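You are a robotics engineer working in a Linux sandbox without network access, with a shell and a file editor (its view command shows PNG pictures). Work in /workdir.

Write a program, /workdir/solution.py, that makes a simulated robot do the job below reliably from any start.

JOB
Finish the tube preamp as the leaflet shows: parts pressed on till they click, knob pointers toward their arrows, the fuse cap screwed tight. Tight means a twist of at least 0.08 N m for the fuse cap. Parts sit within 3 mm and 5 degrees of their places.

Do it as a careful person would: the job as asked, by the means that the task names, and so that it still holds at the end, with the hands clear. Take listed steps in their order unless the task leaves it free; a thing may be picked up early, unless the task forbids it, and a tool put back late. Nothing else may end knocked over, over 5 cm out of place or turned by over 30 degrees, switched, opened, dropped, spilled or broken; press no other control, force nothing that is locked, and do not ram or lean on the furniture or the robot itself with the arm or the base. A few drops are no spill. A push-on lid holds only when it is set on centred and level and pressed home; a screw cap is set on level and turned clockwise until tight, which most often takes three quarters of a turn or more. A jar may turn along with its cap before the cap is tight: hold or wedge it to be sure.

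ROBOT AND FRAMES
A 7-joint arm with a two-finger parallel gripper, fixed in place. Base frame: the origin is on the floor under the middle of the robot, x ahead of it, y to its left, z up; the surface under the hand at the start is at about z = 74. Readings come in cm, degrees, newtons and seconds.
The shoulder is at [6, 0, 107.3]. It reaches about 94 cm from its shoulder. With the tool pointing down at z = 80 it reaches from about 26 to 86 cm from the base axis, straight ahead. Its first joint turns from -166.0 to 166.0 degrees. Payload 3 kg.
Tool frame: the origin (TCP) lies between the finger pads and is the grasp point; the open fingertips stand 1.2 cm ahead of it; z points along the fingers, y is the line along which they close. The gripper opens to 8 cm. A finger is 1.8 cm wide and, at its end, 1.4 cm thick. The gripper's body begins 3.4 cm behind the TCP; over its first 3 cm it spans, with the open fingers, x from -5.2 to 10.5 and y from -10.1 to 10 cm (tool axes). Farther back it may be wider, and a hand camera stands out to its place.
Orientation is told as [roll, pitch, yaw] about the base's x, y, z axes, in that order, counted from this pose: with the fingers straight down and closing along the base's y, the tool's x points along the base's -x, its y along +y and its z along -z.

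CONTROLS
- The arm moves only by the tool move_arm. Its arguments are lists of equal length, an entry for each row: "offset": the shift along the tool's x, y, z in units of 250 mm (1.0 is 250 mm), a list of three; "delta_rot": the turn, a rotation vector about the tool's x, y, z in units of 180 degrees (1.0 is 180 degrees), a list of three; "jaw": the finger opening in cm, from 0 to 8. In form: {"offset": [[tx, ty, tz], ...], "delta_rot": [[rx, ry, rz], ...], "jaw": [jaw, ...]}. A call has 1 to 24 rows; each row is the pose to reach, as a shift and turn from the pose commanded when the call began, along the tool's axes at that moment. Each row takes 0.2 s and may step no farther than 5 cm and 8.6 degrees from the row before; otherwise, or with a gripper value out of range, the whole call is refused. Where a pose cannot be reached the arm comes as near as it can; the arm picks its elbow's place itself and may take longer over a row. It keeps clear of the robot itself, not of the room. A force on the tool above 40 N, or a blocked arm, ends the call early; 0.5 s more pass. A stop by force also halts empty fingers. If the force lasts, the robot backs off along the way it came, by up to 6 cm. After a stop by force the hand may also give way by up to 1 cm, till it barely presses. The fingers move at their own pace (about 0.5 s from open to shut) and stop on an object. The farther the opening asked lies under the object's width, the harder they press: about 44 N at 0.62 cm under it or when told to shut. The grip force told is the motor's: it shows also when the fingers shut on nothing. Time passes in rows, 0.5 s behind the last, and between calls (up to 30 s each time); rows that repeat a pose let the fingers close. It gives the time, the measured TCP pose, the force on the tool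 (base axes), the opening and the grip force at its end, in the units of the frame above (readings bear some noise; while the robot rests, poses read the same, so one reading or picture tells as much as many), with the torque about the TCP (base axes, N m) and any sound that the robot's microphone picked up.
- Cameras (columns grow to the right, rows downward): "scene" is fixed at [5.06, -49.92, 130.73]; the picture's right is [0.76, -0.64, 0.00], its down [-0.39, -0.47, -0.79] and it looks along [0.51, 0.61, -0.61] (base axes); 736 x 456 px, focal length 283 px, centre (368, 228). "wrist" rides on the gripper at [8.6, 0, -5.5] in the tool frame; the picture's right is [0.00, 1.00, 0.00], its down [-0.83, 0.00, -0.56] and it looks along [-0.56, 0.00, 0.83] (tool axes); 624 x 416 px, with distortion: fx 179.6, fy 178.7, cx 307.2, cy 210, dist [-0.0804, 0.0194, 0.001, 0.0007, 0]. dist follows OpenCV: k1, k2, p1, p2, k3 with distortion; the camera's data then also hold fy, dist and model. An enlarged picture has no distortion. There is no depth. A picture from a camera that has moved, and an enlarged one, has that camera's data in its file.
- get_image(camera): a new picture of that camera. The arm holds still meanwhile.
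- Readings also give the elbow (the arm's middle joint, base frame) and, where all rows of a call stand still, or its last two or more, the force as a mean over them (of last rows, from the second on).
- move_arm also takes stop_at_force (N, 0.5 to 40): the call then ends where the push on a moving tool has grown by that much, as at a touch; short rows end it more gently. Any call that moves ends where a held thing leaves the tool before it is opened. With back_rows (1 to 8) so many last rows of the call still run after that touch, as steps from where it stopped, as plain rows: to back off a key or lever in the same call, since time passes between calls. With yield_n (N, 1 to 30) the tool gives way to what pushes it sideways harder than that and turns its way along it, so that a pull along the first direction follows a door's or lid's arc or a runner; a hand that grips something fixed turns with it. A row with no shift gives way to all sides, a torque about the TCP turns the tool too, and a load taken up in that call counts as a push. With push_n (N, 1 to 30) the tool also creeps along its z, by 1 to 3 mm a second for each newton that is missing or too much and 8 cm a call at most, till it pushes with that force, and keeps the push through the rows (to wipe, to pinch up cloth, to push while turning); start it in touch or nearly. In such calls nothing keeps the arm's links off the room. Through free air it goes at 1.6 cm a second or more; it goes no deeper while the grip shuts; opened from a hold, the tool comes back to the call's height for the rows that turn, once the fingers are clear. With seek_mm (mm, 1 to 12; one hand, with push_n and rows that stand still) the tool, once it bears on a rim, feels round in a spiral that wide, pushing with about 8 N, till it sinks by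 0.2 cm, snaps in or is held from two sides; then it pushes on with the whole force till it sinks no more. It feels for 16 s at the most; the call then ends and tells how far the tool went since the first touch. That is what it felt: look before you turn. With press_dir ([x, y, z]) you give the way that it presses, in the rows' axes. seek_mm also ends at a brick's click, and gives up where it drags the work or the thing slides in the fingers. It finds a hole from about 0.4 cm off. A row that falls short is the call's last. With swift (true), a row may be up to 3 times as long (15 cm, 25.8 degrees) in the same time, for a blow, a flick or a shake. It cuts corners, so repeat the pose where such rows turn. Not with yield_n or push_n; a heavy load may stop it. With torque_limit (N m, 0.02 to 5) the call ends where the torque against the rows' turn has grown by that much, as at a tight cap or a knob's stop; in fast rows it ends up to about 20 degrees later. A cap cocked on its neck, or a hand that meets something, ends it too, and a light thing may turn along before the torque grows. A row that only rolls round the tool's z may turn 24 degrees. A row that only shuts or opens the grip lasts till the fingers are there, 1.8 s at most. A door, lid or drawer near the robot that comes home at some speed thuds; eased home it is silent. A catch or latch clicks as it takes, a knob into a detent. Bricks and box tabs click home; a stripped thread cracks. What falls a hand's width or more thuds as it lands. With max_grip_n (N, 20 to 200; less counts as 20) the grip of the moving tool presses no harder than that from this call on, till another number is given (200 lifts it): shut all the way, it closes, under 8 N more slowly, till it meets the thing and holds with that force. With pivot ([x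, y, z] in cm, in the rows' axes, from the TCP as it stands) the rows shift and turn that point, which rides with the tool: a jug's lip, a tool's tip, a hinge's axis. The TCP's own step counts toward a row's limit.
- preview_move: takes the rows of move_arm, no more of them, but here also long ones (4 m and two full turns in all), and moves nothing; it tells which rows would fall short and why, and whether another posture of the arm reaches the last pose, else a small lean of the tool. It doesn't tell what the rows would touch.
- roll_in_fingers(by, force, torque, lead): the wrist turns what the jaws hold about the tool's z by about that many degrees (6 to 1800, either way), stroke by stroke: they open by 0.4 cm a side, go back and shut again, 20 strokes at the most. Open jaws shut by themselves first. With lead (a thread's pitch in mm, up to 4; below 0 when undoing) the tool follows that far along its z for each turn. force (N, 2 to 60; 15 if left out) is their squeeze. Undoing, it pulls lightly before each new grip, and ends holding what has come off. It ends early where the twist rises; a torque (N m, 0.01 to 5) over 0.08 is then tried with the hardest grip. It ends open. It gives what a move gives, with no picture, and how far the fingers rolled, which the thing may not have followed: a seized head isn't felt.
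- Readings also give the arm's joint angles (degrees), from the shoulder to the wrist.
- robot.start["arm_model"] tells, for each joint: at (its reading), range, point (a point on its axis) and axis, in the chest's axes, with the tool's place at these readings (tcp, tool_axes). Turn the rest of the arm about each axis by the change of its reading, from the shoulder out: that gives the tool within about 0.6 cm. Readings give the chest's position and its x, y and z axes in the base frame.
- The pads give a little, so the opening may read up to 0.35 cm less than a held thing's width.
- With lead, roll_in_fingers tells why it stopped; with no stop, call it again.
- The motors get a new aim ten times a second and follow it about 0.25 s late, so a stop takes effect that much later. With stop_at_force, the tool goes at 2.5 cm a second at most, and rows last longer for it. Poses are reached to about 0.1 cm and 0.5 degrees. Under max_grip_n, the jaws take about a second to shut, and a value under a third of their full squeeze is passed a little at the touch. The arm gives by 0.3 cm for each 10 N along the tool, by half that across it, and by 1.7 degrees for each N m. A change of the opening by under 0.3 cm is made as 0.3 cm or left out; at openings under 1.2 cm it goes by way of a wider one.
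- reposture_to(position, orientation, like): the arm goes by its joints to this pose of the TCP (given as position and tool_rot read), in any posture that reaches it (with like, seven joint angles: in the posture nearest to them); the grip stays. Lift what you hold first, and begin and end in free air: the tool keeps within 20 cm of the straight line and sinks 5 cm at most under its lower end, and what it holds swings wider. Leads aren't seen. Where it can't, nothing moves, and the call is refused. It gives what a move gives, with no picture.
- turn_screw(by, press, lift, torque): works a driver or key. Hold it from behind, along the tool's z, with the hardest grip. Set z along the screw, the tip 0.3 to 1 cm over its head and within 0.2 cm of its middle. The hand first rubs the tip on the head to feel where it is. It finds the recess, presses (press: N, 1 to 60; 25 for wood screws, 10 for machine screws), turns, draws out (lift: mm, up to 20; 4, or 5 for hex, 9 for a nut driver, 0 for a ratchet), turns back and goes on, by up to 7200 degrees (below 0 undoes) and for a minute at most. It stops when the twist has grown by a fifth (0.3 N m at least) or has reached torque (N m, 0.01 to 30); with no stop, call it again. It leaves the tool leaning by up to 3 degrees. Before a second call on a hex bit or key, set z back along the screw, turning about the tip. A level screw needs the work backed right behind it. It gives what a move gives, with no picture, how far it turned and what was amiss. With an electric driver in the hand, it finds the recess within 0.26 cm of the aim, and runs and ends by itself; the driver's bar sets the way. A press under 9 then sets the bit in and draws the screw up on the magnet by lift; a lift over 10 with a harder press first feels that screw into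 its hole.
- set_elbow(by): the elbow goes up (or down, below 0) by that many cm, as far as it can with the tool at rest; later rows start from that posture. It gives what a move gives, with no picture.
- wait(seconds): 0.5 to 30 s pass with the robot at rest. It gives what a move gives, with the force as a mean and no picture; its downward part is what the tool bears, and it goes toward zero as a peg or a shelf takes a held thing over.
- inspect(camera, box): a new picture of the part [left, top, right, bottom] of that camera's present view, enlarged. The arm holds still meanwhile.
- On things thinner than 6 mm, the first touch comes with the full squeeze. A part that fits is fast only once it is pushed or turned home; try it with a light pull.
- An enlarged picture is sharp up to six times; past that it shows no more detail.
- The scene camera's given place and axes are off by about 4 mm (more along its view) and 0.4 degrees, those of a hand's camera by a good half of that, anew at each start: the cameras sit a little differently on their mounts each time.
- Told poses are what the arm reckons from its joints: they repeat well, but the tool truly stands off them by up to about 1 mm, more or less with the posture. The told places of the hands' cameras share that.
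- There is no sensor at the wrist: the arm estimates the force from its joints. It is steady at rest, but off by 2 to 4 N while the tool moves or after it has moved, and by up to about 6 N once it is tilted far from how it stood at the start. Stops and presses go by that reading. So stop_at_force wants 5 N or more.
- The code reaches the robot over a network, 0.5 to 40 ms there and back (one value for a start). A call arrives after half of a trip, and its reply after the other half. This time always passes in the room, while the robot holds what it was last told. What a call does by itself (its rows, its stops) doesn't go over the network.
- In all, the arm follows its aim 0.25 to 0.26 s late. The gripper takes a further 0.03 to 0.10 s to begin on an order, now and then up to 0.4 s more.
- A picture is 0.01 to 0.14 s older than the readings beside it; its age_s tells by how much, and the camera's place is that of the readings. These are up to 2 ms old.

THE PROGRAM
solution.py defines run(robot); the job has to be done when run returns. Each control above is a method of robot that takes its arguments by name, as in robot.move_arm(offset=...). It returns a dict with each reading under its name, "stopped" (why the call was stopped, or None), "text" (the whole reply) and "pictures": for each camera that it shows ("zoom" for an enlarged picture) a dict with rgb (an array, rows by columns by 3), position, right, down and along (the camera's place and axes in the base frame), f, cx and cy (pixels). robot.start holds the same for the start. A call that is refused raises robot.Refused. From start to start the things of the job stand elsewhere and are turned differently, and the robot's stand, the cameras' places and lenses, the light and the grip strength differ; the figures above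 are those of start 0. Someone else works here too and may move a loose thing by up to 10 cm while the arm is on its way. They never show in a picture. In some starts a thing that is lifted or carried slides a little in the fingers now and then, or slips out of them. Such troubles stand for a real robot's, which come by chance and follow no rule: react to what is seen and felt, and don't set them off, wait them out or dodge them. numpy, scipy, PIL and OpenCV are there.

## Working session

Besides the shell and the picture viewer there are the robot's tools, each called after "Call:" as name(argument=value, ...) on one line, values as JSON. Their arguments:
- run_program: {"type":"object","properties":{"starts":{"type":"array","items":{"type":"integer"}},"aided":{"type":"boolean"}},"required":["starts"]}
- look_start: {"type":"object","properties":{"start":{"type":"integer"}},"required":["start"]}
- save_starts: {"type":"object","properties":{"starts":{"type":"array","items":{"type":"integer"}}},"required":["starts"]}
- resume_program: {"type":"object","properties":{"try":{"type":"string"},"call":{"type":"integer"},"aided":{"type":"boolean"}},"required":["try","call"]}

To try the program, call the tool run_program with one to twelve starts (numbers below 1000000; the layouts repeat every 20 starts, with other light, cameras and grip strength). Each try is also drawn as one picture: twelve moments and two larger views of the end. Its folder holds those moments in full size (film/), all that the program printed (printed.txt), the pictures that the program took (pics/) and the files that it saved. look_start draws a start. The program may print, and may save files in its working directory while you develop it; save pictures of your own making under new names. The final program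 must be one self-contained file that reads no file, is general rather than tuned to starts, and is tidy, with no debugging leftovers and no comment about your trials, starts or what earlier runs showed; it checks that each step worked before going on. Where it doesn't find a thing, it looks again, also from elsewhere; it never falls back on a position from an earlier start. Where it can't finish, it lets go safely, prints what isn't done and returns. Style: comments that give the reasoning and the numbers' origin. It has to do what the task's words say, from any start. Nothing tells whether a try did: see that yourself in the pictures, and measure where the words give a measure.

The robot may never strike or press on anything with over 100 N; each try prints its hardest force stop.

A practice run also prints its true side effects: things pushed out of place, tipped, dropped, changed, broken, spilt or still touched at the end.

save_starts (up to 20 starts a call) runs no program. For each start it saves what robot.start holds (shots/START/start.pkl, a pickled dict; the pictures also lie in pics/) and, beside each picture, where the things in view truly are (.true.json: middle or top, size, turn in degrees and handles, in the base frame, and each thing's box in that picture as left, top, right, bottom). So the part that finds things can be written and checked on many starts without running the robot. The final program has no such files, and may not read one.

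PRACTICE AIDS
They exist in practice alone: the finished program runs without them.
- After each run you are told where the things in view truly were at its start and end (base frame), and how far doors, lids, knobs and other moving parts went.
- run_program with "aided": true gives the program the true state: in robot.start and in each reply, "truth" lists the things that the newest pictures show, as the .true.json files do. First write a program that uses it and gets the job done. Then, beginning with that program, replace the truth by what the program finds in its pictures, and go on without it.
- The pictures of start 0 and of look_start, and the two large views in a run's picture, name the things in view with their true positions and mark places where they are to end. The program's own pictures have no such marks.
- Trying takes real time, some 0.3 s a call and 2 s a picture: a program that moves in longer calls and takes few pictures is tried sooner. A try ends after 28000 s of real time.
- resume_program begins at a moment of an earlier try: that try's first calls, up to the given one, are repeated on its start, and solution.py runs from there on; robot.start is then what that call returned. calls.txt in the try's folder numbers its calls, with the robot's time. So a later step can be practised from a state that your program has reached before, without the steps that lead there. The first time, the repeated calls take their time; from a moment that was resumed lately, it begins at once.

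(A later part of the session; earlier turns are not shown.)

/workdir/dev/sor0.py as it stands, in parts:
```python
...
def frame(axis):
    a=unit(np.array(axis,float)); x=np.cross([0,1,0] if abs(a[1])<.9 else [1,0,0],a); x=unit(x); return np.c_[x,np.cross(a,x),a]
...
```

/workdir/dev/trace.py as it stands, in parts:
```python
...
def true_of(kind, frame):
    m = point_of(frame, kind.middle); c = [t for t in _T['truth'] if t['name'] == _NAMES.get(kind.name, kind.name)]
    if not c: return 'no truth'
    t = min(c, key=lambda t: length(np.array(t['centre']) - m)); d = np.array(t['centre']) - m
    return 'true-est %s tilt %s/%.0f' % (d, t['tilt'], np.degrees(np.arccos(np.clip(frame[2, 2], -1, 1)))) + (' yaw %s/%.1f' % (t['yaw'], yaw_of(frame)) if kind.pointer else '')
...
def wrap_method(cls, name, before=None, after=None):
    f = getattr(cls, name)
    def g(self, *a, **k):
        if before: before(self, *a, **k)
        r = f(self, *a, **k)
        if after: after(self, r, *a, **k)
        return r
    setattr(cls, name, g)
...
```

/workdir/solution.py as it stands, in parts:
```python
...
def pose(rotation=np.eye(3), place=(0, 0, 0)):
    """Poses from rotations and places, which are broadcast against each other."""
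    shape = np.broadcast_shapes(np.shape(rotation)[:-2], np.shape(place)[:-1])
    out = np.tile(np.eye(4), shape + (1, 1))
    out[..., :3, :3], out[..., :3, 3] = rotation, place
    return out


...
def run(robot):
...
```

```bash
cd /workdir; grep -n "did not get hold" -B40 -A12 solution.py | sed -n 1,140p; head -c 1500 runs/042_start230/calls.txt; ls runs/042_start230/pics | wc -l; ls runs/042_start230/film; ls dev
```

```text
1868-    """Takes the parts, and sets them down or installs them."""
1869-
1870-    def refit(self, part):
1871-        """A part's pose by one picture from where the hand is, and whether it is as expected."""
1872-        kind, solids = part.kind, self.world.solids(part)
1873-        views = [self.look(part.middle, kind.height / 2 + 2)]
1874-        if part.upright:
1875-            frame, sure = fit_standing(kind, part.frame, views, solids)
1876-        else:
1877-            frame, sure = fit_part(kind, part.frame, views, solids, spread=LOOSE / 3)
1878-        return frame, (sure > SEEN and length(point_of(frame, kind.middle) - part.middle) < 0.5
1879-                       and length(turn_between(part.frame, frame)) < 12)
1880-
1881-    def grasp(self, part, grip):
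1882-        """Closes the fingers on a part, after a last look at it from just above."""
1883-        arm, world, kind = self.arm, self.world, part.kind
1884-        arm.jaw = grip.opening
1885-        taking, out, in_hand = grip.taking, way_out(grip.taking), np.linalg.inv(grip.pose)
1886-        self.travel(shifted(taking, HOVER * out))
1887-        frame, as_expected = self.refit(part)  # it may have been moved since it was last seen
1888-        if not as_expected and not part.confirmed:
1889-            before, part.lost = part.middle, True
1890-            self.find(part)
1891-            part.confirmed = length(part.middle - before) < 0.3
1892-            raise Trouble(f"the {kind.name} was not as it had been seen")
1893-        if as_expected and part.upright:
1894-            taking = shifted(taking, (frame - part.frame)[:3, 3])
1895-            in_hand, part.frame = in_hand @ pose(spin(Z, turn_between(part.frame, frame)[2])), frame
1896-        part.confirmed = False
1897-        there = arm.feel_to(shifted(taking, 1.5 * out)) and arm.feel_to(taking)
1898-        if there:
1899-            if kind is FUSE:  # where it lies, the fingertips have to all but touch the ground
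1900-                arm.settle(taking)
1901-            arm.set_jaw(0, max_grip_n=GRIP_FORCE)
1902-        # The pads give by up to 0.35; a crooked part reads wider.
1903-        if not there or not grip.width - 0.4 < arm.width < max(grip.width, 2 * kind.radius) + 0.6:
1904-            part.lost = True
1905-            if there:
1906-                world.blanks.append(part.middle)
1907-            self.let_go(grip.opening)
1908:            raise Trouble(f"the fingers did not get hold of the {kind.name}")
1909-        # The fingers centre the part along y, but not across that.
1910-        missed = (taking[:3, 3] - arm.tool[:3, 3]) @ arm.tool[:3, :3]
1911-        world.held, world.grip, world.in_hand = part, grip, shifted(in_hand, missed * (1, 0, 1))
1912-
1913-    def rise(self):
1914-        """Draws the hand up, at first slowly."""
1915-        arm = self.arm
1916-        for way, step in ((2.5, 0.5), (HOVER - 2.5, 1.5)):
1917-            if not arm.move(shifted(arm.tool, way * way_out(arm.tool)), step):
1918-                return
1919-
1920-    def let_go(self, opening):
1 3.5 s move_arm
2 4.4 s move_arm
3 5.1 s move_arm
4 5.2 s inspect
5 5.9 s move_arm
6 6.0 s inspect
7 8.8 s move_arm
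8 9.5 s move_arm
9 10.3 s move_arm
10 10.3 s inspect
11 11.1 s move_arm
12 11.1 s inspect
13 15.3 s move_arm
14 16.9 s move_arm
15 17.6 s move_arm
16 17.6 s inspect
17 20.0 s move_arm
18 20.7 s move_arm
19 21.5 s move_arm
20 21.5 s inspect
21 24.3 s move_arm
22 27.0 s move_arm
23 27.7 s move_arm
24 28.5 s move_arm
25 28.5 s inspect
26 32.7 s move_arm
27 36.6 s move_arm
28 37.4 s move_arm
29 38.1 s move_arm
30 38.1 s inspect
31 39.8 s move_arm
32 41.7 s move_arm
33 42.4 s move_arm
34 43.2 s move_arm
35 43.2 s inspect
36 46.0 s move_arm
37 48.7 s move_arm
38 49.6 s move_arm
39 50.4 s move_arm
40 50.4 s inspect
41 52.5 s move_arm
42 55.4 s move_arm
43 56.2 s move_arm
44 56.9 s move_arm
45 56.9 s inspect
46 57.7 s move_arm
47 57.7 s inspect
48 58.5 s move_arm
49 58.5 s inspect
50 59.2 s move_arm
51 59.3 s inspect
52 63.4 s move_arm
53 64.2 s move_arm
54 64.9 s move_arm
55 65.0 s inspect
56 65.7 s move_arm
57 65.7 s inspect
58 66.5 s move_arm
59 66.5 s inspect
60 67.3 s move_arm
61 67.3 s inspect
62 71.1 s move_arm
63 74.7 s move_arm
64 75.5 s move_arm
65 76.2 s move_arm
66 76.2 s inspect
67 77.0 s move_arm
68 77.0 s inspect
69 77.8 s move_arm
70 77.8 s inspect
71 78.6 s move_arm
72 78.6 s inspect
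73 96.3 s move_arm
74 98.4 s move_arm
75 99.2 s move_arm
76 99.2 s inspect
77 100.1 s move_arm
78 102.5 s move_arm
79 103.2 s move_arm
80 104.0 s move_arm
81 104.0 s inspe184
00_0s.png
01_33s.png
02_71s.png
03_123s.png
04_172s.png
05_247s.png
06_349s.png
07_489s.png
08_674s.png
09_789s.png
10_952s.png
11_1086s.png
base.py
build.py
capfeat.pkl
capfeat.py
capset.pkl
capset.py
crops.py
data.py
exp1.py
exp2.py
exp_drop.py
exp_knob.py
exp_nudge.py
exp_scatter.py
exp_shield.py
exp_shield2.py
exp_twist.py
exphead.py
fixtures.pkl
gt2.pkl
hands.py
ident.py
joint.py
kin.py
knobs.py
leaf.py
lib.py
mont.py
mounts.pkl
plot.py
rim.py
run_survey.py
slide2.py
slide3.py
slides.py
sor0.py
survey.py
t1.py
test_cap_hand.py
test_cap_stand.py
test_deck.py
test_ident.py
test_leaf.py
test_like.py
test_pin.py
test_plan.py
test_scan.py
test_seat.py
test_slide.py
test_squat.py
test_wide.py
test_wood.py
tr.sh
tr2.sh
trace.py
tubes.pkl
vis0.py
```

View /workdir/runs/042_start230/film.png

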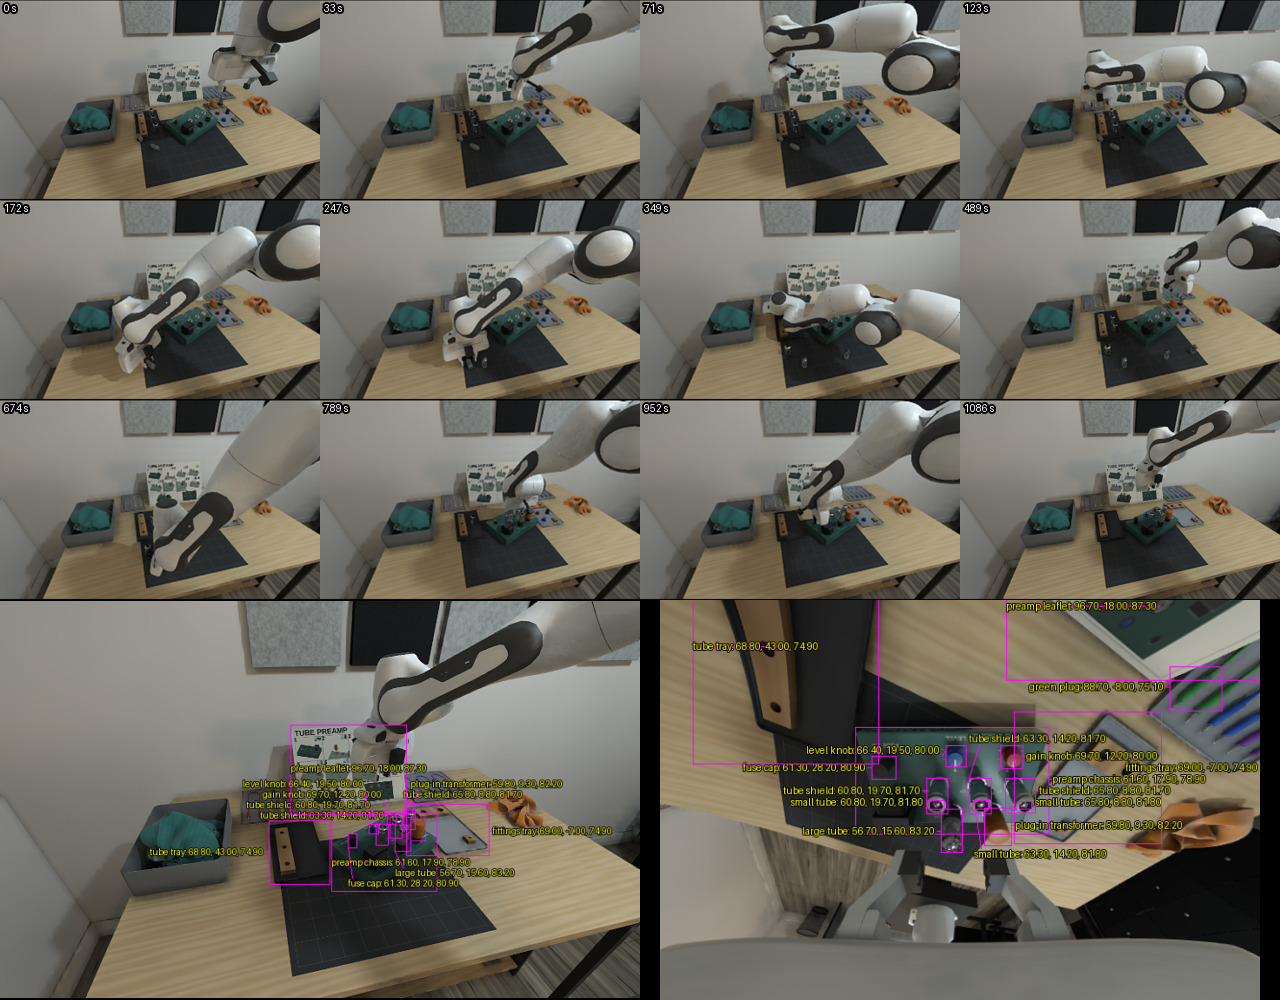

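```bash
cd /workdir; sed -n 120,300p runs/042_start230/calls.txt | awk '{printf "%s:%s%s ", $1,$2,substr($4,1,1)} END{print ""}'; ls runs/042_start230/pics | head -200 | grep png | tr '\n' ' '; cat dev/mont.py | head -30; cat dev/tr.sh; cat dev/trace.py | head -80; grep -n "def feel_to" -A28 solution.py; grep -n "TRIES\|ATTEMPTS\|def attempt\|Trying again" solution.py
```

```text
120:155.2m 121:157.8m 122:158.5m 123:159.2m 124:159.3i 125:162.8m 126:163.8m 127:164.5m 128:164.5i 129:167.5m 130:168.9m 131:170.2m 132:171.9m 133:173.1m 134:174.1m 135:177.6m 136:180.9m 137:184.2m 138:185.2m 139:186.7m 140:188.8m 141:190.2m 142:191.9m 143:193.2m 144:197.2m 145:200.7m 146:204.5m 147:205.4m 148:206.2m 149:206.2i 150:209.2m 151:210.3m 152:211.7m 153:213.2m 154:214.6m 155:216.9m 156:218.1m 157:219.8m 158:221.8m 159:223.2m 160:224.9m 161:226.1m 162:227.2m 163:229.1m 164:230.6m 165:231.3m 166:231.4i 167:232.9m 168:233.9m 169:234.6m 170:234.7i 171:240.9m 172:241.6m 173:242.3m 174:242.4i 175:245.4m 176:246.5m 177:247.8m 178:249.6m 179:250.7m 180:251.7m 181:256.0m 182:257.0m 183:258.5m 184:260.4m 185:261.8m 186:263.5m 187:264.6m 188:272.7m 189:276.6m 190:277.6m 191:278.3m 192:278.3i 193:281.3m 194:282.4m 195:283.8m 196:285.5m 197:286.6m 198:287.6m 199:290.7m 200:293.9m 201:295.0m 202:296.7m 203:299.0m 204:300.3m 205:301.9m 206:303.2m 207:312.4m 208:313.4m 209:314.1m 210:314.1i 211:316.9m 212:318.3m 213:319.4m 214:321.1m 215:322.3m 216:323.5m 217:325.8m 218:326.5m 219:327.3m 220:327.3i 221:331.1m 222:331.8m 223:332.5m 224:332.6i 225:343.4m 226:344.3m 227:345.1m 228:345.1i 229:347.9m 230:349.4m 231:350.1m 232:351.2m 233:353.0m 234:354.3m 235:355.5m 236:357.9m 237:358.6m 238:359.3m 239:359.4i 240:363.1m 241:364.0m 242:364.7m 243:364.8i 244:375.3m 245:376.3m 246:377.0m 247:377.0i 248:379.8m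 249:381.5m 250:382.2m 251:383.3m 252:385.1m 253:386.4m 254:387.6m 255:389.6m 256:390.3m 257:391.0m 258:391.1i 259:394.6m 260:395.5m 261:396.2m 262:396.3i 263:405.5m 264:406.4m 265:407.2m 266:407.2i 267:410.2m 268:411.5m 269:412.8m 270:414.4m 271:415.5m 272:416.5m 273:420.2m 274:423.9m 275:427.5m 276:428.6m 277:430.2m 278:431.6m 279:432.9m 280:434.5m 281:435.8m 282:436.9m 283:438.1m 284:438.9m 285:439.6m 286:439.6i 287:441.3m 288:442.2m 289:443.0m 290:443.0i 291:447.6m 292:448.3m 293:449.1m 294:449.1i 295:452.4m 296:455.2m 297:457.9m 298:458.9m 299:459.6m 300:459.6i 
000_scene.png 000_wrist.png 005_zoom.png 007_zoom.png 012_zoom.png 014_zoom.png 019_zoom.png 024_zoom.png 030_zoom.png 037_zoom.png 043_zoom.png 049_zoom.png 055_zoom.png 057_zoom.png 059_zoom.png 061_zoom.png 066_zoom.png 068_zoom.png 070_zoom.png 072_zoom.png 079_zoom.png 081_zoom.png 083_zoom.png 085_zoom.png 090_zoom.png 096_zoom.png 101_zoom.png 106_zoom.png 111_zoom.png 117_zoom.png 122_zoom.png 141_zoom.png 146_zoom.png 151_zoom.png 175_zoom.png 194_zoom.png 199_zoom.png 203_zoom.png 224_zoom.png 244_zoom.png 254_zoom.png 259_zoom.png 263_zoom.png 275_zoom.png 279_zoom.png 284_zoom.png 295_zoom.png 300_zoom.png 304_zoom.png 326_zoom.png 330_zoom.png 334_zoom.png 340_zoom.png 361_zoom.png 372_zoom.png 374_zoom.png 395_zoom.png 406_zoom.png 408_zoom.png 425_zoom.png 437_zoom.png 439_zoom.png 455_zoom.png 467_zoom.png 469_zoom.png 483_zoom.png 494_zoom.png 496_zoom.png 512_zoom.png 524_zoom.png 526_zoom.png 546_zoom.png 556_zoom.png 558_zoom.png 578_zoom.png 588_zoom.png 590_zoom.png 607_zoom.png 620_zoom.png 622_zoom.png 637_zoom.png 642_zoom.png 653_zoom.png 655_zoom.png 675_zoom.png 686_zoom.png 688_zoom.png 703_zoom.png 708_zoom.png 720_zoom.png 722_zoom.png 737_zoom.png import sys
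from PIL import Image
# usage: mont.py out cols rot scale files...
out, cols, rot, sc = sys.argv[1], int(sys.argv[2]), int(sys.argv[3]), float(sys.argv[4])
ims=[Image.open(f).convert('RGB').rotate(rot, expand=True) for f in sys.argv[5:]]
ims=[i.resize((int(i.width*sc),int(i.height*sc)),Image.LANCZOS) for i in ims]
w=max(i.width for i in ims); h=max(i.height for i in ims)
M=Image.new('RGB',(cols*w,((len(ims)+cols-1)//cols)*h))
for i,im in enumerate(ims): M.paste(im,((i%cols)*w,(i//cols)*h))
M.save(out)
#!/bin/bash
# short trace: only the events round trouble
grep -v "push_n\|in hand: width [0-9.]*  true\|goal \|stop_at_force': 7\|SET DOWN\|stock lost: \[\]" $1/trace.txt | uniq -f3 | grep -E -B${2:-2} -A${3:-6} "DROP|TROUBLE|SLID|NOT|END|Trace" | cut -c1-170
# ---- development tracing (never part of the final file)
import pickle as _pk, time as _time, traceback as _tb
np.set_printoptions(precision=2, suppress=True, linewidth=200)
_LOG = []; _T = {'truth': [], 'n': 0, 'pics': 0, 't': 0, 'b': None}
_out = open('trace.txt', 'w')
def say(*a): print(*a, file=_out, flush=True)
_NAMES = {'transformer': 'plug-in transformer', 'shield': 'tube shield'}
def yaw_of(f): return bearing_of(f[:3, 0])
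def true_of(kind, frame):
    m = point_of(frame, kind.middle); c = [t for t in _T['truth'] if t['name'] == _NAMES.get(kind.name, kind.name)]
    if not c: return 'no truth'
    t = min(c, key=lambda t: length(np.array(t['centre']) - m)); d = np.array(t['centre']) - m
    return 'true-est %s tilt %s/%.0f' % (d, t['tilt'], np.degrees(np.arccos(np.clip(frame[2, 2], -1, 1)))) + (' yaw %s/%.1f' % (t['yaw'], yaw_of(frame)) if kind.pointer else '')
class Spy:
    def __init__(s, r): s.r = r; s.start = r.start; s.Refused = r.Refused
    def __getattr__(s, name):
        def call(**kw):
            r = getattr(s.r, name)(**kw); _T['n'] += 1; _T['t'] = r.get('time_s', _T['t']); _T['last'] = r
            if name == 'inspect': _T['pics'] += 1; _T['truth'] = r.get('truth', [])
            elif r['stopped'] or r.get('heard') or name != 'move_arm' or 'push_n' in kw or _T.get('n0') == _T['n'] - 1:
                b = _T['b']; h = (b.arm.tool @ b.world.in_hand)[2, 3] + r['position'][2] - b.arm.tool[2, 3] if b.world.held else 0
                say('     .', _T['n'], name if name != 'move_arm' else '', {k: v for k, v in kw.items() if k not in ('offset', 'delta_rot', 'jaw', 'press_dir', 'position', 'orientation', 'like')}, r['position'], 'foot %.2f' % h, 'F', r.get('mean force', r['force']), 'w', r['gripper_width'], (r['stopped'] or '')[:90], r.get('heard', ''), (r.get('fingers rolled'), r.get('ft_torque')) if name == 'roll_in_fingers' else '')
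            return r
        return call
def wrap_method(cls, name, before=None, after=None):
    f = getattr(cls, name)
    def g(self, *a, **k):
        if before: before(self, *a, **k)
        r = f(self, *a, **k)
        if after: after(self, r, *a, **k)
        return r
    setattr(cls, name, g)
def wrap_function(name, after):
    f = globals()[name]
    def g(*a, **k):
        r = f(*a, **k); after(r, *a, **k); return r
    globals()[name] = g
def stamp(): return '[c%d p%d t%.0f]' % (_T['n'], _T['pics'], _T['t'])
def _take(s, part, grip): say(stamp(), 'TAKE', part.kind.name, part.middle, 'ends' if grip.width > 4 else 'lean %.0f' % grip.lean, 'tilt %.0f short %.2f open %.2f room %.2f' % (tilt_of(grip.taking), length(grip.pose[:2, 3]), grip.opening, grip.room))
wrap_method(Builder, 'grasp', _take)
wrap_method(Builder, 'withstands_pull', lambda s: _T.update(z=s.arm.tool[2, 3], n0=_T['n']), lambda s, r: say('    PULL', r))
wrap_method(Builder, 'centre_shield', lambda s, g: _T.update(T=s.arm.tool), lambda s, r, g: say('    CENTRE', r, (s.arm.tool - _T['T'])[:3, 3]))
wrap_method(Builder, 'set_down', lambda s, g: say(stamp(), ' SET DOWN', 'upright' if g[2, 2] > .9 else 'lying', g[:3, 3]))
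wrap_method(Builder, 'install', lambda s, so: say(stamp(), ' INSTALL', so))
wrap_method(Builder, 'refit', None, lambda s, r, p: say('    refit', p.kind.name, r[1], 'shift', point_of(r[0], p.kind.middle) - p.middle, 'turn %.1f' % length(turn_between(p.frame, r[0])), true_of(p.kind, r[0])))
def _before_slide(s): _T['in_hand'] = s.world.in_hand
def _inhand(s, r):
    w = s.world; k = w.held.kind; T = s.arm.tool; H = _T['in_hand']
    say('    in hand: width', s.arm.width, 'SLID %s %s' % ((w.in_hand - H)[:3, 3], turn_between(H, w.in_hand)) if r else '', true_of(k, T @ w.in_hand))
    _LOG.append(dict(what='hand', pic=_T['pics'], kind=k.name, tool=T, in_hand=H, width=s.arm.width, truth=_T['truth']))
wrap_method(Builder, 'follow_slide', _before_slide, _inhand)
wrap_method(Scout, 'chassis_in_place', None, lambda s, r, so: say('    chassis NOT in place') if not r else None)
wrap_method(Scout, 'examine', None, lambda s, r, part, point, e: say(stamp(), '  examine', part.kind.name, point, not part.lost, true_of(part.kind, part.frame) if not part.lost else ''))
wrap_method(Arm, 'follow', None, lambda s, r, tools, **k: say('     ! follow short', s.stopped, s.joints, 'miss', tools[-1, :3, 3] - s.tool[:3, 3], turn_between(s.tool, tools[-1])) if not k and s.misses(tools[-1], 1, 2) else None)
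wrap_method(Scout, 'scan', lambda s, c, span, *a: say(stamp(), '  scan', c, span))
wrap_method(Arm, 'look', None, lambda s, r, *a: _LOG.append(dict(what='pic', point=a[0], pic=_T['pics'], tool=s.tool, width=s.width, truth=_T['truth'], parts=[(p.kind.name, p.frame, p.lost, p.socket, p is _T['b'].world.held) for p in _T['b'].world.parts])))
wrap_method(Scout, 'identify', None, lambda s, r, part, v, p: say('    identify %.2f' % r[1], len(v), point_of(r[0], part.kind.middle) if r[1] else '', true_of(part.kind, r[0]) if r[1] else ''))
wrap_method(Scout, 'take_stock', None, lambda s, r, *a: say('    stock lost:', [p.kind.name for p in s.world.parts if p.lost]))
_init = Scout.__init__
def _new_init(s, robot): _T['b'] = s; _init(s, robot)
Scout.__init__ = _new_init
wrap_method(Trouble, '__init__', lambda s, *a: say(stamp(), 'TROUBLE', *a))
_run = run
def run(robot):
    t = _time.process_time()
    try: _run(Spy(robot))
    except Exception: say('\n'.join(l for l in _tb.format_exc().split('\n') if '^^' not in l and '~~' not in l)[-900:]); print(_tb.format_exc()[-150:])
    b = _T['b']; say(stamp(), 'END cpu %.0f' % (_time.process_time() - t))
    _pk.dump(dict(log=_LOG, mount=b.arm.mount, light=b.arm.light, fixtures={k.name: v for k, v in b.world.fixtures.items()}), open('log.pkl', 'wb'))
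1103:    def feel_to(self, goal):
1104-        """Moves slowly, ready to stop at a touch; returns whether it got there."""
1105-        for _ in range(2):  # a stop that the noise has caused does not come twice in a row
1106-            if self.move(goal, 0.5, stop_at_force=FORCE_STEP):
1107-                break
1108-        return not self.misses(goal, 0.3, 2)
1109-
1110-    def reposture(self, goal, joints):
1111-        """Goes to a pose by the joints; returns False where the arm refuses."""
1112-        angles = Rotation.from_matrix(goal[:3, :3] @ DOWN).as_euler("xyz", degrees=True)
1113-        try:
1114-            self.note(self.robot.reposture_to(position=goal[:3, 3].tolist(),
1115-                                              orientation=angles.tolist(), like=joints.tolist()))
1116-        except self.robot.Refused:
1117-            return False
1118-        return True
1119-
1120-    def look(self, point, radius):
1121-        """An enlarged wrist picture of what lies within `radius` of a point."""
1122-        self.stay(1)  # a picture may be 0.14 s old, so the arm has to be at rest
1123-        optics = self.optics
1124-        height, width = optics["rgb"].shape[:2]
1125-        seen = point_of(np.linalg.inv(self.tool @ self.lens), point)
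1126-        depth = max(seen[2], 1)
1127-        spread = (seen[:2] ** 2).sum() / depth ** 2
1128-        bent = seen[:2] / depth * (1 + optics["dist"][0] * spread + optics["dist"][1] * spread ** 2)
1129-        # Enlarging more than six times shows no more.
1130-        half = np.clip(optics["f"] * radius / depth, height / 12, height / 2)
1131-        half = half * np.array([width / height, 1])
2146:    def attempt(self, action, *arguments):
2152:                print(f"Trying again: {trouble}.")
```

```bash
cd /workdir; python3 - <<'E'
import glob
calls=[l.split() for l in open('runs/042_start230/calls.txt') if l.strip()]
ins=[c for c in calls if c[3]=='inspect']
pics=sorted(glob.glob('runs/042_start230/pics/*_zoom.png'))
print(len(ins),len(pics))
sel=[(c[0],c[1],p) for c,p in zip(ins,pics) if 205<int(c[0])<290]
for s in sel: print(s)
import subprocess
subprocess.run(['python3','dev/mont.py','/tmp/m230.png','4','0','0.6']+[s[2] for s in sel])
E
sed -n 2140,2200p solution.py
```

```text
90 90
('210', '314.1', 'runs/042_start230/pics/244_zoom.png')
('220', '327.3', 'runs/042_start230/pics/254_zoom.png')
('224', '332.6', 'runs/042_start230/pics/259_zoom.png')
('228', '345.1', 'runs/042_start230/pics/263_zoom.png')
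('239', '359.4', 'runs/042_start230/pics/275_zoom.png')
('243', '364.8', 'runs/042_start230/pics/279_zoom.png')
('247', '377.0', 'runs/042_start230/pics/284_zoom.png')
('258', '391.1', 'runs/042_start230/pics/295_zoom.png')
('262', '396.3', 'runs/042_start230/pics/300_zoom.png')
('266', '407.2', 'runs/042_start230/pics/304_zoom.png')
('286', '439.6', 'runs/042_start230/pics/326_zoom.png')
        for part in parts:
            part.lost = True  # it may have been seen wrongly
            world.blanks.append(part.middle)
        if parts:
            raise Trouble(f"no grip can be had on the {kind.name}")

    def attempt(self, action, *arguments):
        """Does something that may go wrong; what a mishap leaves in the hand is set down."""
        for _ in range(4):
            try:
                return action(*arguments)
            except (Trouble, self.arm.robot.Refused) as trouble:
                print(f"Trying again: {trouble}.")
            if not self.world.held:
                return None
            action, arguments = self.put_aside, ()
        raise GiveUp(f"the {self.world.held.kind.name} cannot be set down")

    def open_steps(self):
        """The steps still to do, with those of any part that was by the fingers at a pop."""
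        while self.arm.pops:
            tool, opening = self.arm.pops.pop()
            for part in self.world.parts:
                if finger_room(tool[None], opening, part.solids) < 0.9:
                    part.socket = None
        return [step for step in STEPS if not self.world.installed(*step)]

    def work(self):
        """The whole job. A part takes up to three moves; the limits leave room for mishaps."""
        world = self.world
        self.survey()
        # The tubes that lie about are stood up first, while nothing tall is on the chassis.
        for _ in range(20):
            if any(part.lost or not part.upright for part in world.loose(SMALL_TUBE)):
                self.attempt(self.advance, SMALL_TUBE, None)
        # A step that has come undone is taken up again before any later one.
        attempts = Counter()
        while steps := self.open_steps():
            attempts[steps[0]] += 1
            if attempts[steps[0]] > 15:
                raise GiveUp(f"the {steps[0][0].name} cannot be installed")
            self.attempt(self.advance, *steps[0])

    def withdraw(self):
        """Raises the hand clear. What it still holds is first lowered till it bears, and left."""
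        arm = self.arm
        if self.world.held:
            arm.feel_to(shifted(arm.tool, (TABLE - arm.tool[2, 3]) * Z))
            self.let_go(self.world.grip.opening)
        arm.move(at_least(arm.tool, TABLE + 24), 2.5)


def run(robot):
    builder = Builder(robot)
    try:
        builder.work()
    except (GiveUp, Trouble, robot.Refused) as reason:
        print(f"Stopping: {reason}.")
    builder.withdraw()
    missing = [kind.name for kind, _ in builder.open_steps()]
    print("Not installed: " + ", ".join(missing) if missing else "The preamp is finished.")
```

View /tmp/m230.png

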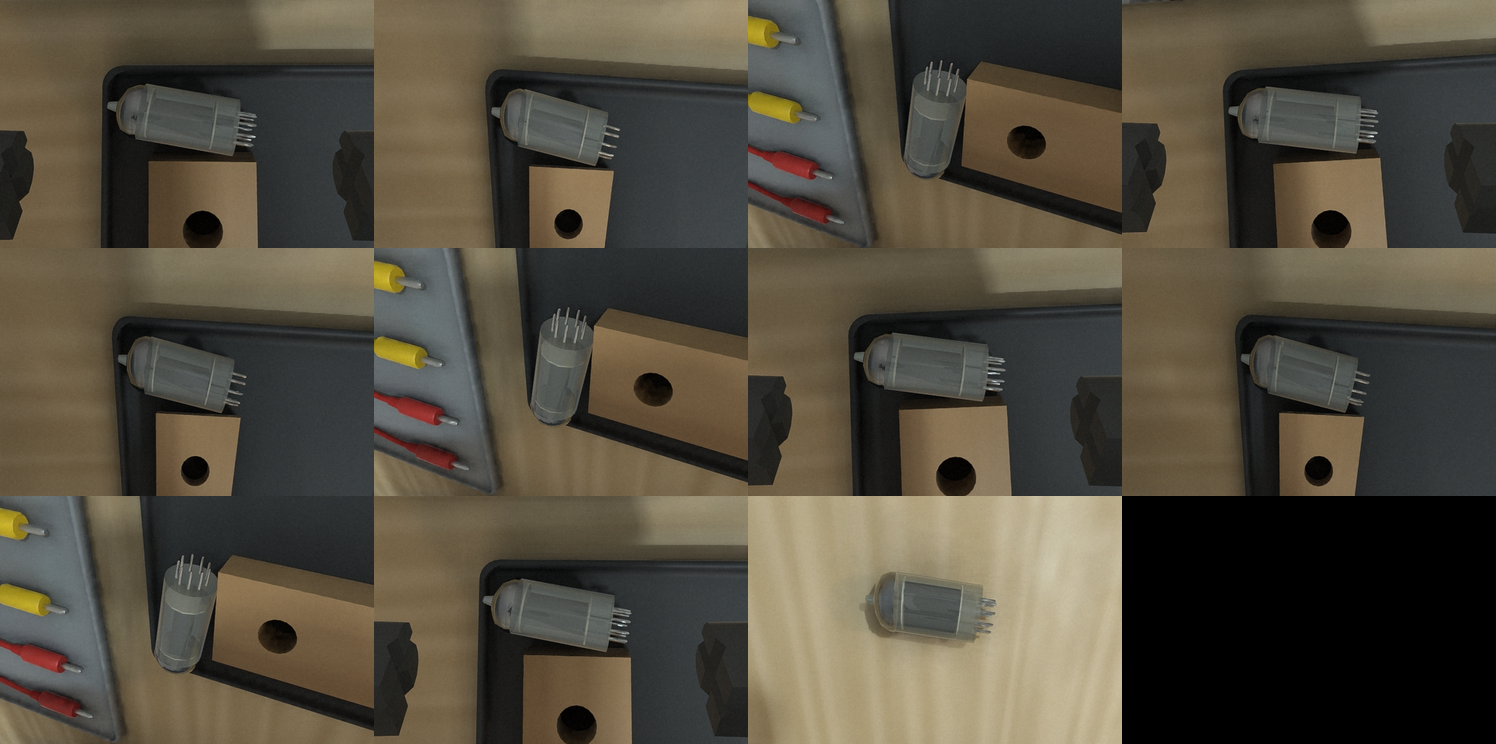

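```bash
cd /workdir; cp solution.py /workdir/dev/final_042.py; cat dev/build.py; ls src 2>/dev/null; grep -n "def grips\|class Grip\|def end_grips\|def side_grips\|ends" solution.py | head -40
```

```text
import glob, sys
src='\n\n'.join(open(f).read().rstrip('\n')+'\n' for f in sorted(glob.glob('/workdir/src/*.py')))
for extra in sys.argv[1:]: src+='\n\n'+open(extra).read()
open('/workdir/solution.py','w').write(src)
print(src.count('\n'),'lines')
10_geometry.py
20_vision.py
30_shapes.py
40_finding.py
50_arm.py
60_planning.py
70_looking.py
80_job.py
462:# Only the ends of the foot are painted, since the chassis may hide its middle.
816:def read_ends(kind, frame, views, solids):
817:    """A part's pose with its ends the right way round, where its outline does not tell.
819:    The fuse's ends are alike, so the upper one counts as its top. The hole in the cap's foot is
900:    One that nearly stands on an end does so, and one whose ends are within a fit's error of lying
911:    axis, ends = frame[:3, 2], np.array([0 * Z, kind.height * Z])
918:    if length(carry(flat, ends) - carry(frame, ends)).max() < 0.3:
1184:        self.dead_ends = []  # tool poses that the hand was sent to in vain
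1225:class Grip:
1267:    or 180 to close across the part, by 90 or 270 to close on its ends, and by `skew` more. Its
1297:            ends = np.array([self.arm.tool, goal])
1298:            ends[:, 2, 3] = ends[:, 2, 3].max() + rise
1299:            postures, reached = model.solve(ends, np.array([self.arm.joints, joints]))
1300:            ends[~reached] = model.forward(postures)[0][~reached]  # as near as the arm gets
1304:                across[:, 2, 3] = np.maximum(across[:, 2, 3], ends[:, 2, 3].min())
1308:            across[-1] = ends[1]
1311:                return ends[0], across[1:], postures[1]
1366:        for failed in self.world.dead_ends:  # the arm picks its own posture, which may fall short
1371:    def grips(self, part, roll, values, solids):
1373:        kind, by_ends = part.kind, roll % 180 != 0
1376:        straight = np.full_like(lean, 90) if by_ends else lean
1380:        widths = np.full_like(gap, kind.height if by_ends else kind.width)
1385:        # Shallow and crooked grips are the less sure, and a grip on the ends than one across.
1388:                  - (0.5 if by_ends else 0.4 * np.abs(hold - kind.holds[0])))
1609:            self.world.dead_ends.append(goal)
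1806:            frame = at_rest(kind, read_ends(kind, frame, views, solids), solids)
1970:        # In rows this short, the move ends within a few newtons of the touch.
2062:        # The push ends at 30 N; each 0.1 farther adds about 3 N, short of the stop at 40.
```

```bash
cd /workdir; grep -n "^def \|^class \|    def " solution.py | sed -n 60,200p
```

```text
714:    def tinted(self, middles):
721:    def score(self, middles, axes):
744:def resting_poses(kind, places, solids):
746:    def rise(tilt):
758:def floor_under(places, solids):
774:def tint_of(kind, frame, views, solids):
786:def fit_part(kind, frame, views, solids, reaches=FINE_REACHES, spread=LOOSE):
797:def read_pointer(frame, views):
816:def read_ends(kind, frame, views, solids):
825:    def hollowness(frame):
840:def fit_standing(kind, frame, views, solids):
847:def fits_in(kind, frame, solids):
854:def spot_parts(kind, views, centre, span, solids, count, apart):
883:def pin_down(kind, views, centre, span, solids):
897:def at_rest(kind, frame, solids):
904:    def sunk(frame):
908:    def turned(rotation):
947:def fingers(opening):
952:def room_for(skins, tools, solids, enough):
957:class Kinematics:
960:    def __init__(self, start):
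975:    def forward(self, joints):
985:    def bearing(self, places):
988:    def solve(self, tools, joints=None):
1014:    def ease(self, joints):
1018:    def forearm_room(self, joints, solids):
1024:def straight_line(start, end, step, turn_step=6):
1032:class Arm:
1035:    def __init__(self, robot):
1047:    def note(self, reply):
1057:    def heard(self, sound, since):
1061:    def rows(self, tools):
1071:    def follow(self, tools, **options):
1083:    def move(self, goal, step=1.5, **options):
1086:    def stay(self, rows, **options):
1089:    def set_jaw(self, opening, **options):
1093:    def misses(self, goal, distance, angle):
1097:    def settle(self, goal):
1103:    def feel_to(self, goal):
1110:    def reposture(self, goal, joints):
1120:    def look(self, point, radius):
1144:class Trouble(Exception):
1148:class Blocked(Trouble):
1152:class GiveUp(Exception):
1157:class Part:
1165:    def middle(self):
1169:    def solids(self):
1173:    def upright(self):
1177:class World:
1180:    def __init__(self):
1186:    def place(self, fixture, frame):
1193:    def solids(self, *without):
1199:    def on_deck(self):
1204:    def loose(self, kind=None):
1207:    def installed(self, kind, socket):
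1211:    def seat(self, socket, height):
1225:class Grip:
1234:    def lean(self):
1240:class Move:
1248:def way_out(tools):
1254:def tilt_of(tools):
1258:def finger_room(tools, openings, solids):
1263:def grip_poses(roll, turn, lean, skew, hold, short, aside):
1274:class Planner:
1278:    def __init__(self, arm, world):
1282:    def riders(self):
1289:    def route(self, goal, joints):
1314:    def viewpoints(self, points, distance, count, without=None, avoid=()):
1348:    def judge(self, tools, widths, openings, solids):
1371:    def grips(self, part, roll, values, solids):
1392:    def top_grips(self, part, leans, solids):
1398:    def climb(self, part, roll, low, high, solids):
1409:    def standing_grip(self, part, leans, solids):
1420:    def shifting_grips(self, part, solids):
1435:    def on_mat(self, places):
1440:    def rests(self, part, upright):
1458:    def perches(self, part):
1464:    def seats(self, part, socket):
1469:    def unseen(self, tools, sockets):
1475:    def best_move(self, part, grips, slack, goals, socket=None):
1504:    def goal_of_held(self, socket):
1516:    def upright_move(self, part, socket, slack, solids):
1530:    def standing_move(self, part, socket, solids):
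1546:    def own_move(self, part, socket, slack, solids):
1553:    def next_move(self, part, socket):
1588:class Scout:
1591:    def __init__(self, robot):
1595:    def check_hold(self):
1603:    def travel(self, goal, joints=None):
1612:    def take_route(self, top, across, last, goal):
1631:    def look(self, point, radius):
1638:    def views_of(self, points, distance, count, targets, without=None, avoid=()):
1649:    def close_views(self, point, radius, count=2, without=None, avoid=()):
1654:    def scan(self, centre, span, count=3, avoid=()):
1663:    def find_bench(self):
1680:    def place_fixture(self, fixture, views, guess, span, step, yaws):
1689:    def follow_fixtures(self, views):
1700:    def measure_light(self, views):
1708:    def measure_chassis(self):
1725:    def chassis_in_place(self, socket):
1733:    def take_stock(self, tray, views):
1743:    def survey(self):
1775:    def identify(self, part, views, point):
1795:    def examine(self, part, point, enough):
1811:    def pick_out(self, kind, views, centre, span, enough):
1825:    def find(self, part):
1862:def is_at(frame, seat):
1867:class Builder(Scout):
1870:    def refit(self, part):
1881:    def grasp(self, part, grip):
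1913:    def rise(self):
1920:    def let_go(self, opening):
1926:    def follow_slide(self):
1947:    def holding_at(self, frame):
1951:    def bring_over(self, socket, height):
1965:    def set_down(self, goal):
1978:    def put_aside(self):
1984:    def install(self, socket):
2005:    def push(self, rows, force, relief=0.0, **options):
2012:    def lower_in(self, goal, since):
2015:        def height():
2034:    def centre_shield(self, goal):
2054:    def press_home(self, since):
2069:    def screw_tight(self):
2078:    def finish(self, seat, socket):
2100:    def withstands_pull(self):
2108:    def make(self, move):
2121:    def advance(self, kind, socket):
2128:        def urgency(part):
2146:    def attempt(self, action, *arguments):
2158:    def open_steps(self):
2167:    def work(self):
2183:    def withdraw(self):
2192:def run(robot):
```

```bash
cd /workdir; sed -n 1220,1273p solution.py; sed -n 1348,1434p solution.py; sed -n 1553,1586p solution.py; sed -n 2108,2145p solution.py; grep -n "SMALL_TUBE =" -B3 -A8 solution.py
cat > dev/exp_width.py <<'E'
# ---- development: widths at each grip
def _jaw(s, r, opening, **k):
    if opening == 0: say('    SHUT -> width', s.width, 'tool', s.tool[:3, 3], 'F', _T['last']['force'])
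wrap_method(Arm, 'set_jaw', None, _jaw)
def _felt(s, r, goal): say('    feel_to', r, 'miss', (goal[:3, 3] - s.tool[:3, 3]), 'F', _T['last']['force'], 'w', s.width)
wrap_method(Arm, 'feel_to', None, _felt)
def _g(s, part, grip): say('    grip width %.2f' % grip.width, 'in part', grip.pose[:3, 3], 'taking', grip.taking[:3, 3], 'z', grip.taking[:3, 2], 'y', grip.taking[:3, 1], 'axis', part.frame[:3, 2], true_of(part.kind, part.frame))
wrap_method(Builder, 'grasp', _g)
E
```

```text
FINGER_ROOM, HAND_ROOM, JAW_ROOM = 0.1, 0.3, 0.25
AMPLE = 0.35  # more room than this beyond what is wanted is of no more use


@dataclass
class Grip:
    taking: np.ndarray  # the tool's pose as it closes
    pose: np.ndarray  # the tool in the part's frame, once the fingers have set the part straight
    width: float  # of the part between the fingers
    opening: float
    room: float  # beyond what is wanted
    merit: float

    @property
    def lean(self):
        """The angle between the fingers and the part's axis; 0 is from its top."""
        return tilt_of(self.pose)


@dataclass
class Move:
    """How to take a part, and the pose that it is to be brought to, at a socket or not."""
    part: Part
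    grip: Grip
    goal: np.ndarray
    socket: tuple


def way_out(tools):
    """As nearly up as the tool can go without its fingers moving toward the part."""
    closing = tools[..., :3, 1]
    return unit(Z - closing[..., 2:] * closing)


def tilt_of(tools):
    return angle_of(-tools[..., 2, 2])


def finger_room(tools, openings, solids):
    sides = pose(spin(Z, [0, 180]))[:, None] @ pose(place=np.reshape(openings, (-1, 1)) * Y / 2)
    return room_for(FINGER_SKIN, tools @ sides, solids, 1).min(0)


def grip_poses(roll, turn, lean, skew, hold, short, aside):
    """Tool poses in a part's frame.

    The tool is turned about the part's axis, leans from it, and is rolled about its own z: by 0
    or 180 to close across the part, by 90 or 270 to close on its ends, and by `skew` more. Its
    grasp point stays `short` of the axis and `aside` from it, at the height `hold`.
    """
    rotation = spin(Z, turn) @ spin(Y, -lean) @ DOWN @ spin(Z, roll + skew)
    return pose(rotation, hold[:, None] * Z) @ pose(place=aside[:, None] * X - short[:, None] * Z)


    def judge(self, tools, widths, openings, solids):
        """For tool poses at which a grip closes or opens: the room to spare, and a merit."""
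        rooms = [np.full(len(tools), AMPLE)]
        for raised in (tools, shifted(tools, 3 * way_out(tools))):
            rooms += [finger_room(raised, gap, solids) - FINGER_ROOM for gap in (widths, openings)]
            rooms.append((room_for(HAND_SKIN, raised, solids, 1.5) - HAND_ROOM) / 2)
        room, merit = np.min(rooms, 0), -tilt_of(tools) / 100
        # The joints take long to work out, so that is left out for the hopeless poses.
        hopeful = room > min(room.max(), 0) - 0.6
        joints, _ = self.model.solve(tools[hopeful])
        reached = self.model.forward(joints)[0]
        miss = (length(reached[:, :3, 3] - tools[hopeful, :3, 3])
                + length(turn_between(reached, tools[hopeful])) / 3)
        ease = np.minimum(self.model.ease(joints), 30)
        room[hopeful] = np.min([room[hopeful], np.where(miss > 0.05, -0.3 - miss / 3, ease / 15),
                                self.model.forearm_room(joints, solids) / 3], 0)
        merit[hopeful] += ease / 40
        room[~hopeful] -= 1
        for failed in self.world.dead_ends:  # the arm picks its own posture, which may fall short
            merit -= 2 * ((length((tools - failed)[:, :2, 3]) < 3)
                          & (length(turn_between(failed, tools)) < 25))
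        return room, merit + 6 * room

    def grips(self, part, roll, values, solids):
        """Grips for rows of (turn, lean, skew, hold, short, aside, gap); the best first."""
        kind, by_ends = part.kind, roll % 180 != 0
        turn, lean, skew, hold, short, aside, gap = values.T
        tools = part.frame @ grip_poses(roll, turn, lean, skew, hold, short, aside)
        straight = np.full_like(lean, 90) if by_ends else lean
        # But for the pointer of a standing knob, a part is alike all round its axis.
        poses = grip_poses(roll, turn * (kind.pointer and part.upright), straight, 0 * skew,
                           hold, short, aside)
        widths = np.full_like(gap, kind.height if by_ends else kind.width)
        openings = np.minimum(np.maximum(widths, 2 * kind.radius) + gap, OPEN)
        room, merit = self.judge(tools, widths, openings, solids)
        own = np.minimum(finger_room(tools, openings, part.solids) - JAW_ROOM,
                         room_for(HAND_SKIN[:3], tools, part.solids, 1) - HAND_ROOM)
        # Shallow and crooked grips are the less sure, and a grip on the ends than one across.
        merit += (6 * np.minimum(own - room, 0) + np.minimum(own, 0.5) - 1.2 * short ** 2
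                  - (skew / 25) ** 2 - ((lean - straight) / 12) ** 2 - np.abs(aside)
                  - (0.5 if by_ends else 0.4 * np.abs(hold - kind.holds[0])))
        return [(Grip(tools[k], poses[k], widths[k], openings[k], min(room[k], own[k]), merit[k]),
                 values[k]) for k in np.argsort(-merit)]

    def top_grips(self, part, leans, solids):
        """Grips on a standing part from above; a knob's has to suit its pointer as well."""
        turns = np.arange(0, 360, 7.5 if part.kind.pointer else 15)
        values = grid(turns, leans, [0], part.kind.holds, [0], [0], (0.7, 1.4, 2.4))
        return [grip for grip, _ in self.grips(part, 0, values, solids)]

    def climb(self, part, roll, low, high, solids):
        """The best grip between bounds, by drawing values ever closer round the best so far."""
        low, high = np.array(low, float), np.array(high, float)
        best = self.grips(part, roll, self.dice.uniform(low, high, (400, 7)), solids)[:10]
        for spread in (0.2, 0.14, 0.1, 0.07, 0.04):
            values = np.repeat([values for _, values in best], 10, 0)
            values = np.clip(self.dice.normal(values, spread * (high - low)), low, high)
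            best = sorted(best + self.grips(part, roll, values, solids),
                          key=lambda found: -found[0].merit)[:10]
        return best[0][0]

    def standing_grip(self, part, leans, solids):
        """A grip to stand up a lying part with: the hand leans over its top, by an angle between
        the two `leans`, with the camera on that side.

        The part's x axis points down, so a turn of 0 comes from above.
        """
        kind = part.kind
        highest = min(max(kind.holds), kind.height - 0.1)
        return self.climb(part, 180, (-40, leans[0], 0, min(kind.holds), 0.2, 0, 0.6),
                          (40, leans[1], 0, highest, kind.short, 0, 2), solids)

    def shifting_grips(self, part, solids):
        """Grips to lay down elsewhere a part that lies or is upside down; the best first."""
        kind, slope = part.kind, angle_of(part.frame[2, 2])
        turn, spans = 40, [np.clip([slope - 40, slope + 40], 35, 150)]
        if slope > 150:  # the hand takes the quarter turn partly before, partly after
            turn, spans = 180, [(116, 122), (122, 128), (135, 150)]
        grips = [self.climb(part, roll, (-turn, low, -30, 0.2 * kind.height, 0.2, 0, 0.6),
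                            (turn, high, 30, 0.8 * kind.height, kind.short, 0, 2), solids)
                 for roll in (0, 180) for low, high in spans]
        if kind.height < OPEN - 1:
            grips += [self.climb(part, roll, (-turn, 75, -15, kind.height / 2, 0.2, -0.55, 0.6),
                                 (turn, 105, 15, kind.height / 2, kind.short, 0.55, 2), solids)
                      for roll in (90, 270)]
        return sorted(grips, key=lambda grip: -grip.merit)

    def next_move(self, part, socket):
        """The part's own move; or that of a loose neighbour, if the grip is much better then."""
        solids, others = self.world.solids(part), [p for p in self.world.loose() if p is not part]
        move = self.own_move(part, socket, 0.3, solids)
        if move and move.grip.room > 0.12:
            return move
        freer = self.own_move(part, socket, 0.3, self.world.solids(part, *others))
        if freer and (move is None or freer.grip.room > move.grip.room + 0.1):
            grip = freer.grip
            rooms = [self.judge(grip.taking[None], grip.width, grip.opening, self.world.solids(
                part, *[p for p in others if p is not other]))[0][0] for other in others]
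            for index in np.argsort(rooms):
                other = others[index]
                if rooms[index] < grip.room - 0.05 and not other.lost:
                    if aside := self.own_move(other, None, 0, self.world.solids(other)):
                        return aside
        return move


# ---------------------------------------------------------------------------------------------
# Getting about and looking
# ---------------------------------------------------------------------------------------------

FLAT = np.array([1, 1, 1e-3, 1e-3, 1e-3, 3])  # the spread of a thing that only slides and turns
# How well (0 to 1) a part has to fit. A real one fits to about 0.6, bare ground to 0.2, and the
# likeliest bit of clutter in a search to 0.35.
SEEN, SURE = 0.3, 0.4  # where it is expected; where it is searched for

# Where to look first for the parts that stand in the trays: the foot, in the tray's frame.
STOCK = {FITTINGS_TRAY: [(TRANSFORMER, (7.5, 3.2, 0.8)), (LARGE_TUBE, (7.5, -3.4, 0.8)),
                         (GAIN_KNOB, (0, 3.2, 0.5)), (LEVEL_KNOB, (-7, 3.2, 0.5)),
                         (FUSE_CAP, (-1, -3.4, 0.5)), (FUSE, (-8.5, -3.4, 0.5))],
         TUBE_TRAY: [(SHIELD, (x, -3.2, 0.5)) for x in (-7.5, -0.5, 6.5)]}

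    def make(self, move):
        """Makes a move. A part that proves to be fast in its socket already is left there."""
        arm, part = self.arm, move.part
        self.grasp(part, move.grip)
        if move.socket and is_at(part.frame, move.goal) and self.withstands_pull():
            if part.kind.pointer:  # a knob turns freely on its shaft
                turn = spin(Z, turn_between(part.frame, move.goal)[2])
                arm.feel_to(pose(turn @ arm.tool[:3, :3], arm.tool[:3, 3]))
            return self.finish(move.goal, move.socket)
        self.rise()
        self.check_hold()
        return self.install(move.socket) if move.socket else self.set_down(move.goal)

    def advance(self, kind, socket):
        """Makes one move toward a socket or, with none given, toward standing the parts up."""
        world = self.world
        for part in world.loose():
            if part.lost:
                self.find(part)

        def urgency(part):
            """A part keeps to the socket that it stands in. What has dropped only gets harder
            to reach as the chassis fills."""
            seated = sum(1 if at == socket else -1 for other, at in STEPS
                         if other is kind and is_at(part.frame, world.seat(at, kind.home)))
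            room = clearance(world.solids(part)[1:], part.middle[None] + Z, 9)
            return seated, part.middle[2] > TABLE + DECK + 0.2, not part.upright, room

        parts = [part for part in world.loose(kind) if socket or not part.upright]
        for part in sorted(parts, key=urgency, reverse=True):
            if move := self.planner.next_move(part, socket):
                return self.make(move)
        for part in parts:
            part.lost = True  # it may have been seen wrongly
            world.blanks.append(part.middle)
        if parts:
            raise Trouble(f"no grip can be had on the {kind.name}")

593-    "large tube", [(1.1, 0), (1.1, 1.59), (3.05, 1.59), (3.05, 1.49), *dome(7.05, 1.49, 8.45)],
594-    [(3.05, 1.5, STEP), (7.05, 1.49, STEP)], (GLASS, 3.8, 6.4),
595-    holds=(6.3, 5), rim=1.35, home=0.26, pins=(1.1, 0.9))
596:SMALL_TUBE = Kind(
597-    "small tube", [(0.7, 0), (0.7, 1.05), *dome(4.35, 1.05, 5.3)],
598-    [(4.35, 1.05, STEP), (1.52, 1.02, STROKE), (4, 1.02, STROKE)], (GLASS, 1.2, 4),
599-    holds=(3.7, 4.1, 3.1, 2.4), rim=1.06, home=0.36, pins=(0.7, 0.57))
600-SHIELD = Kind(
601-    "shield", [(0, 0), (0, 1.32), (5.55, 1.32), (5.55, 0)],
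602-    [(5.55, 1.32, LIGHT_LEFT), (5.8, 0.915, LIGHT_RIGHT), (1.4, 1.34, STROKE), (4.7, 1.34, STROKE)],
603-    None, holds=(4.7, 3.8, 2.8), rim=1.06, home=0.13)
604-FUSE = Kind(
```

```bash
cd /workdir; python3 dev/build.py && md5sum solution.py dev/final_042.py && python3 dev/build.py dev/trace.py dev/exp_width.py
```

```text
2200 lines
18132496848860d66b6d97032c45b2f9  solution.py
18132496848860d66b6d97032c45b2f9  dev/final_042.py
2281 lines
```

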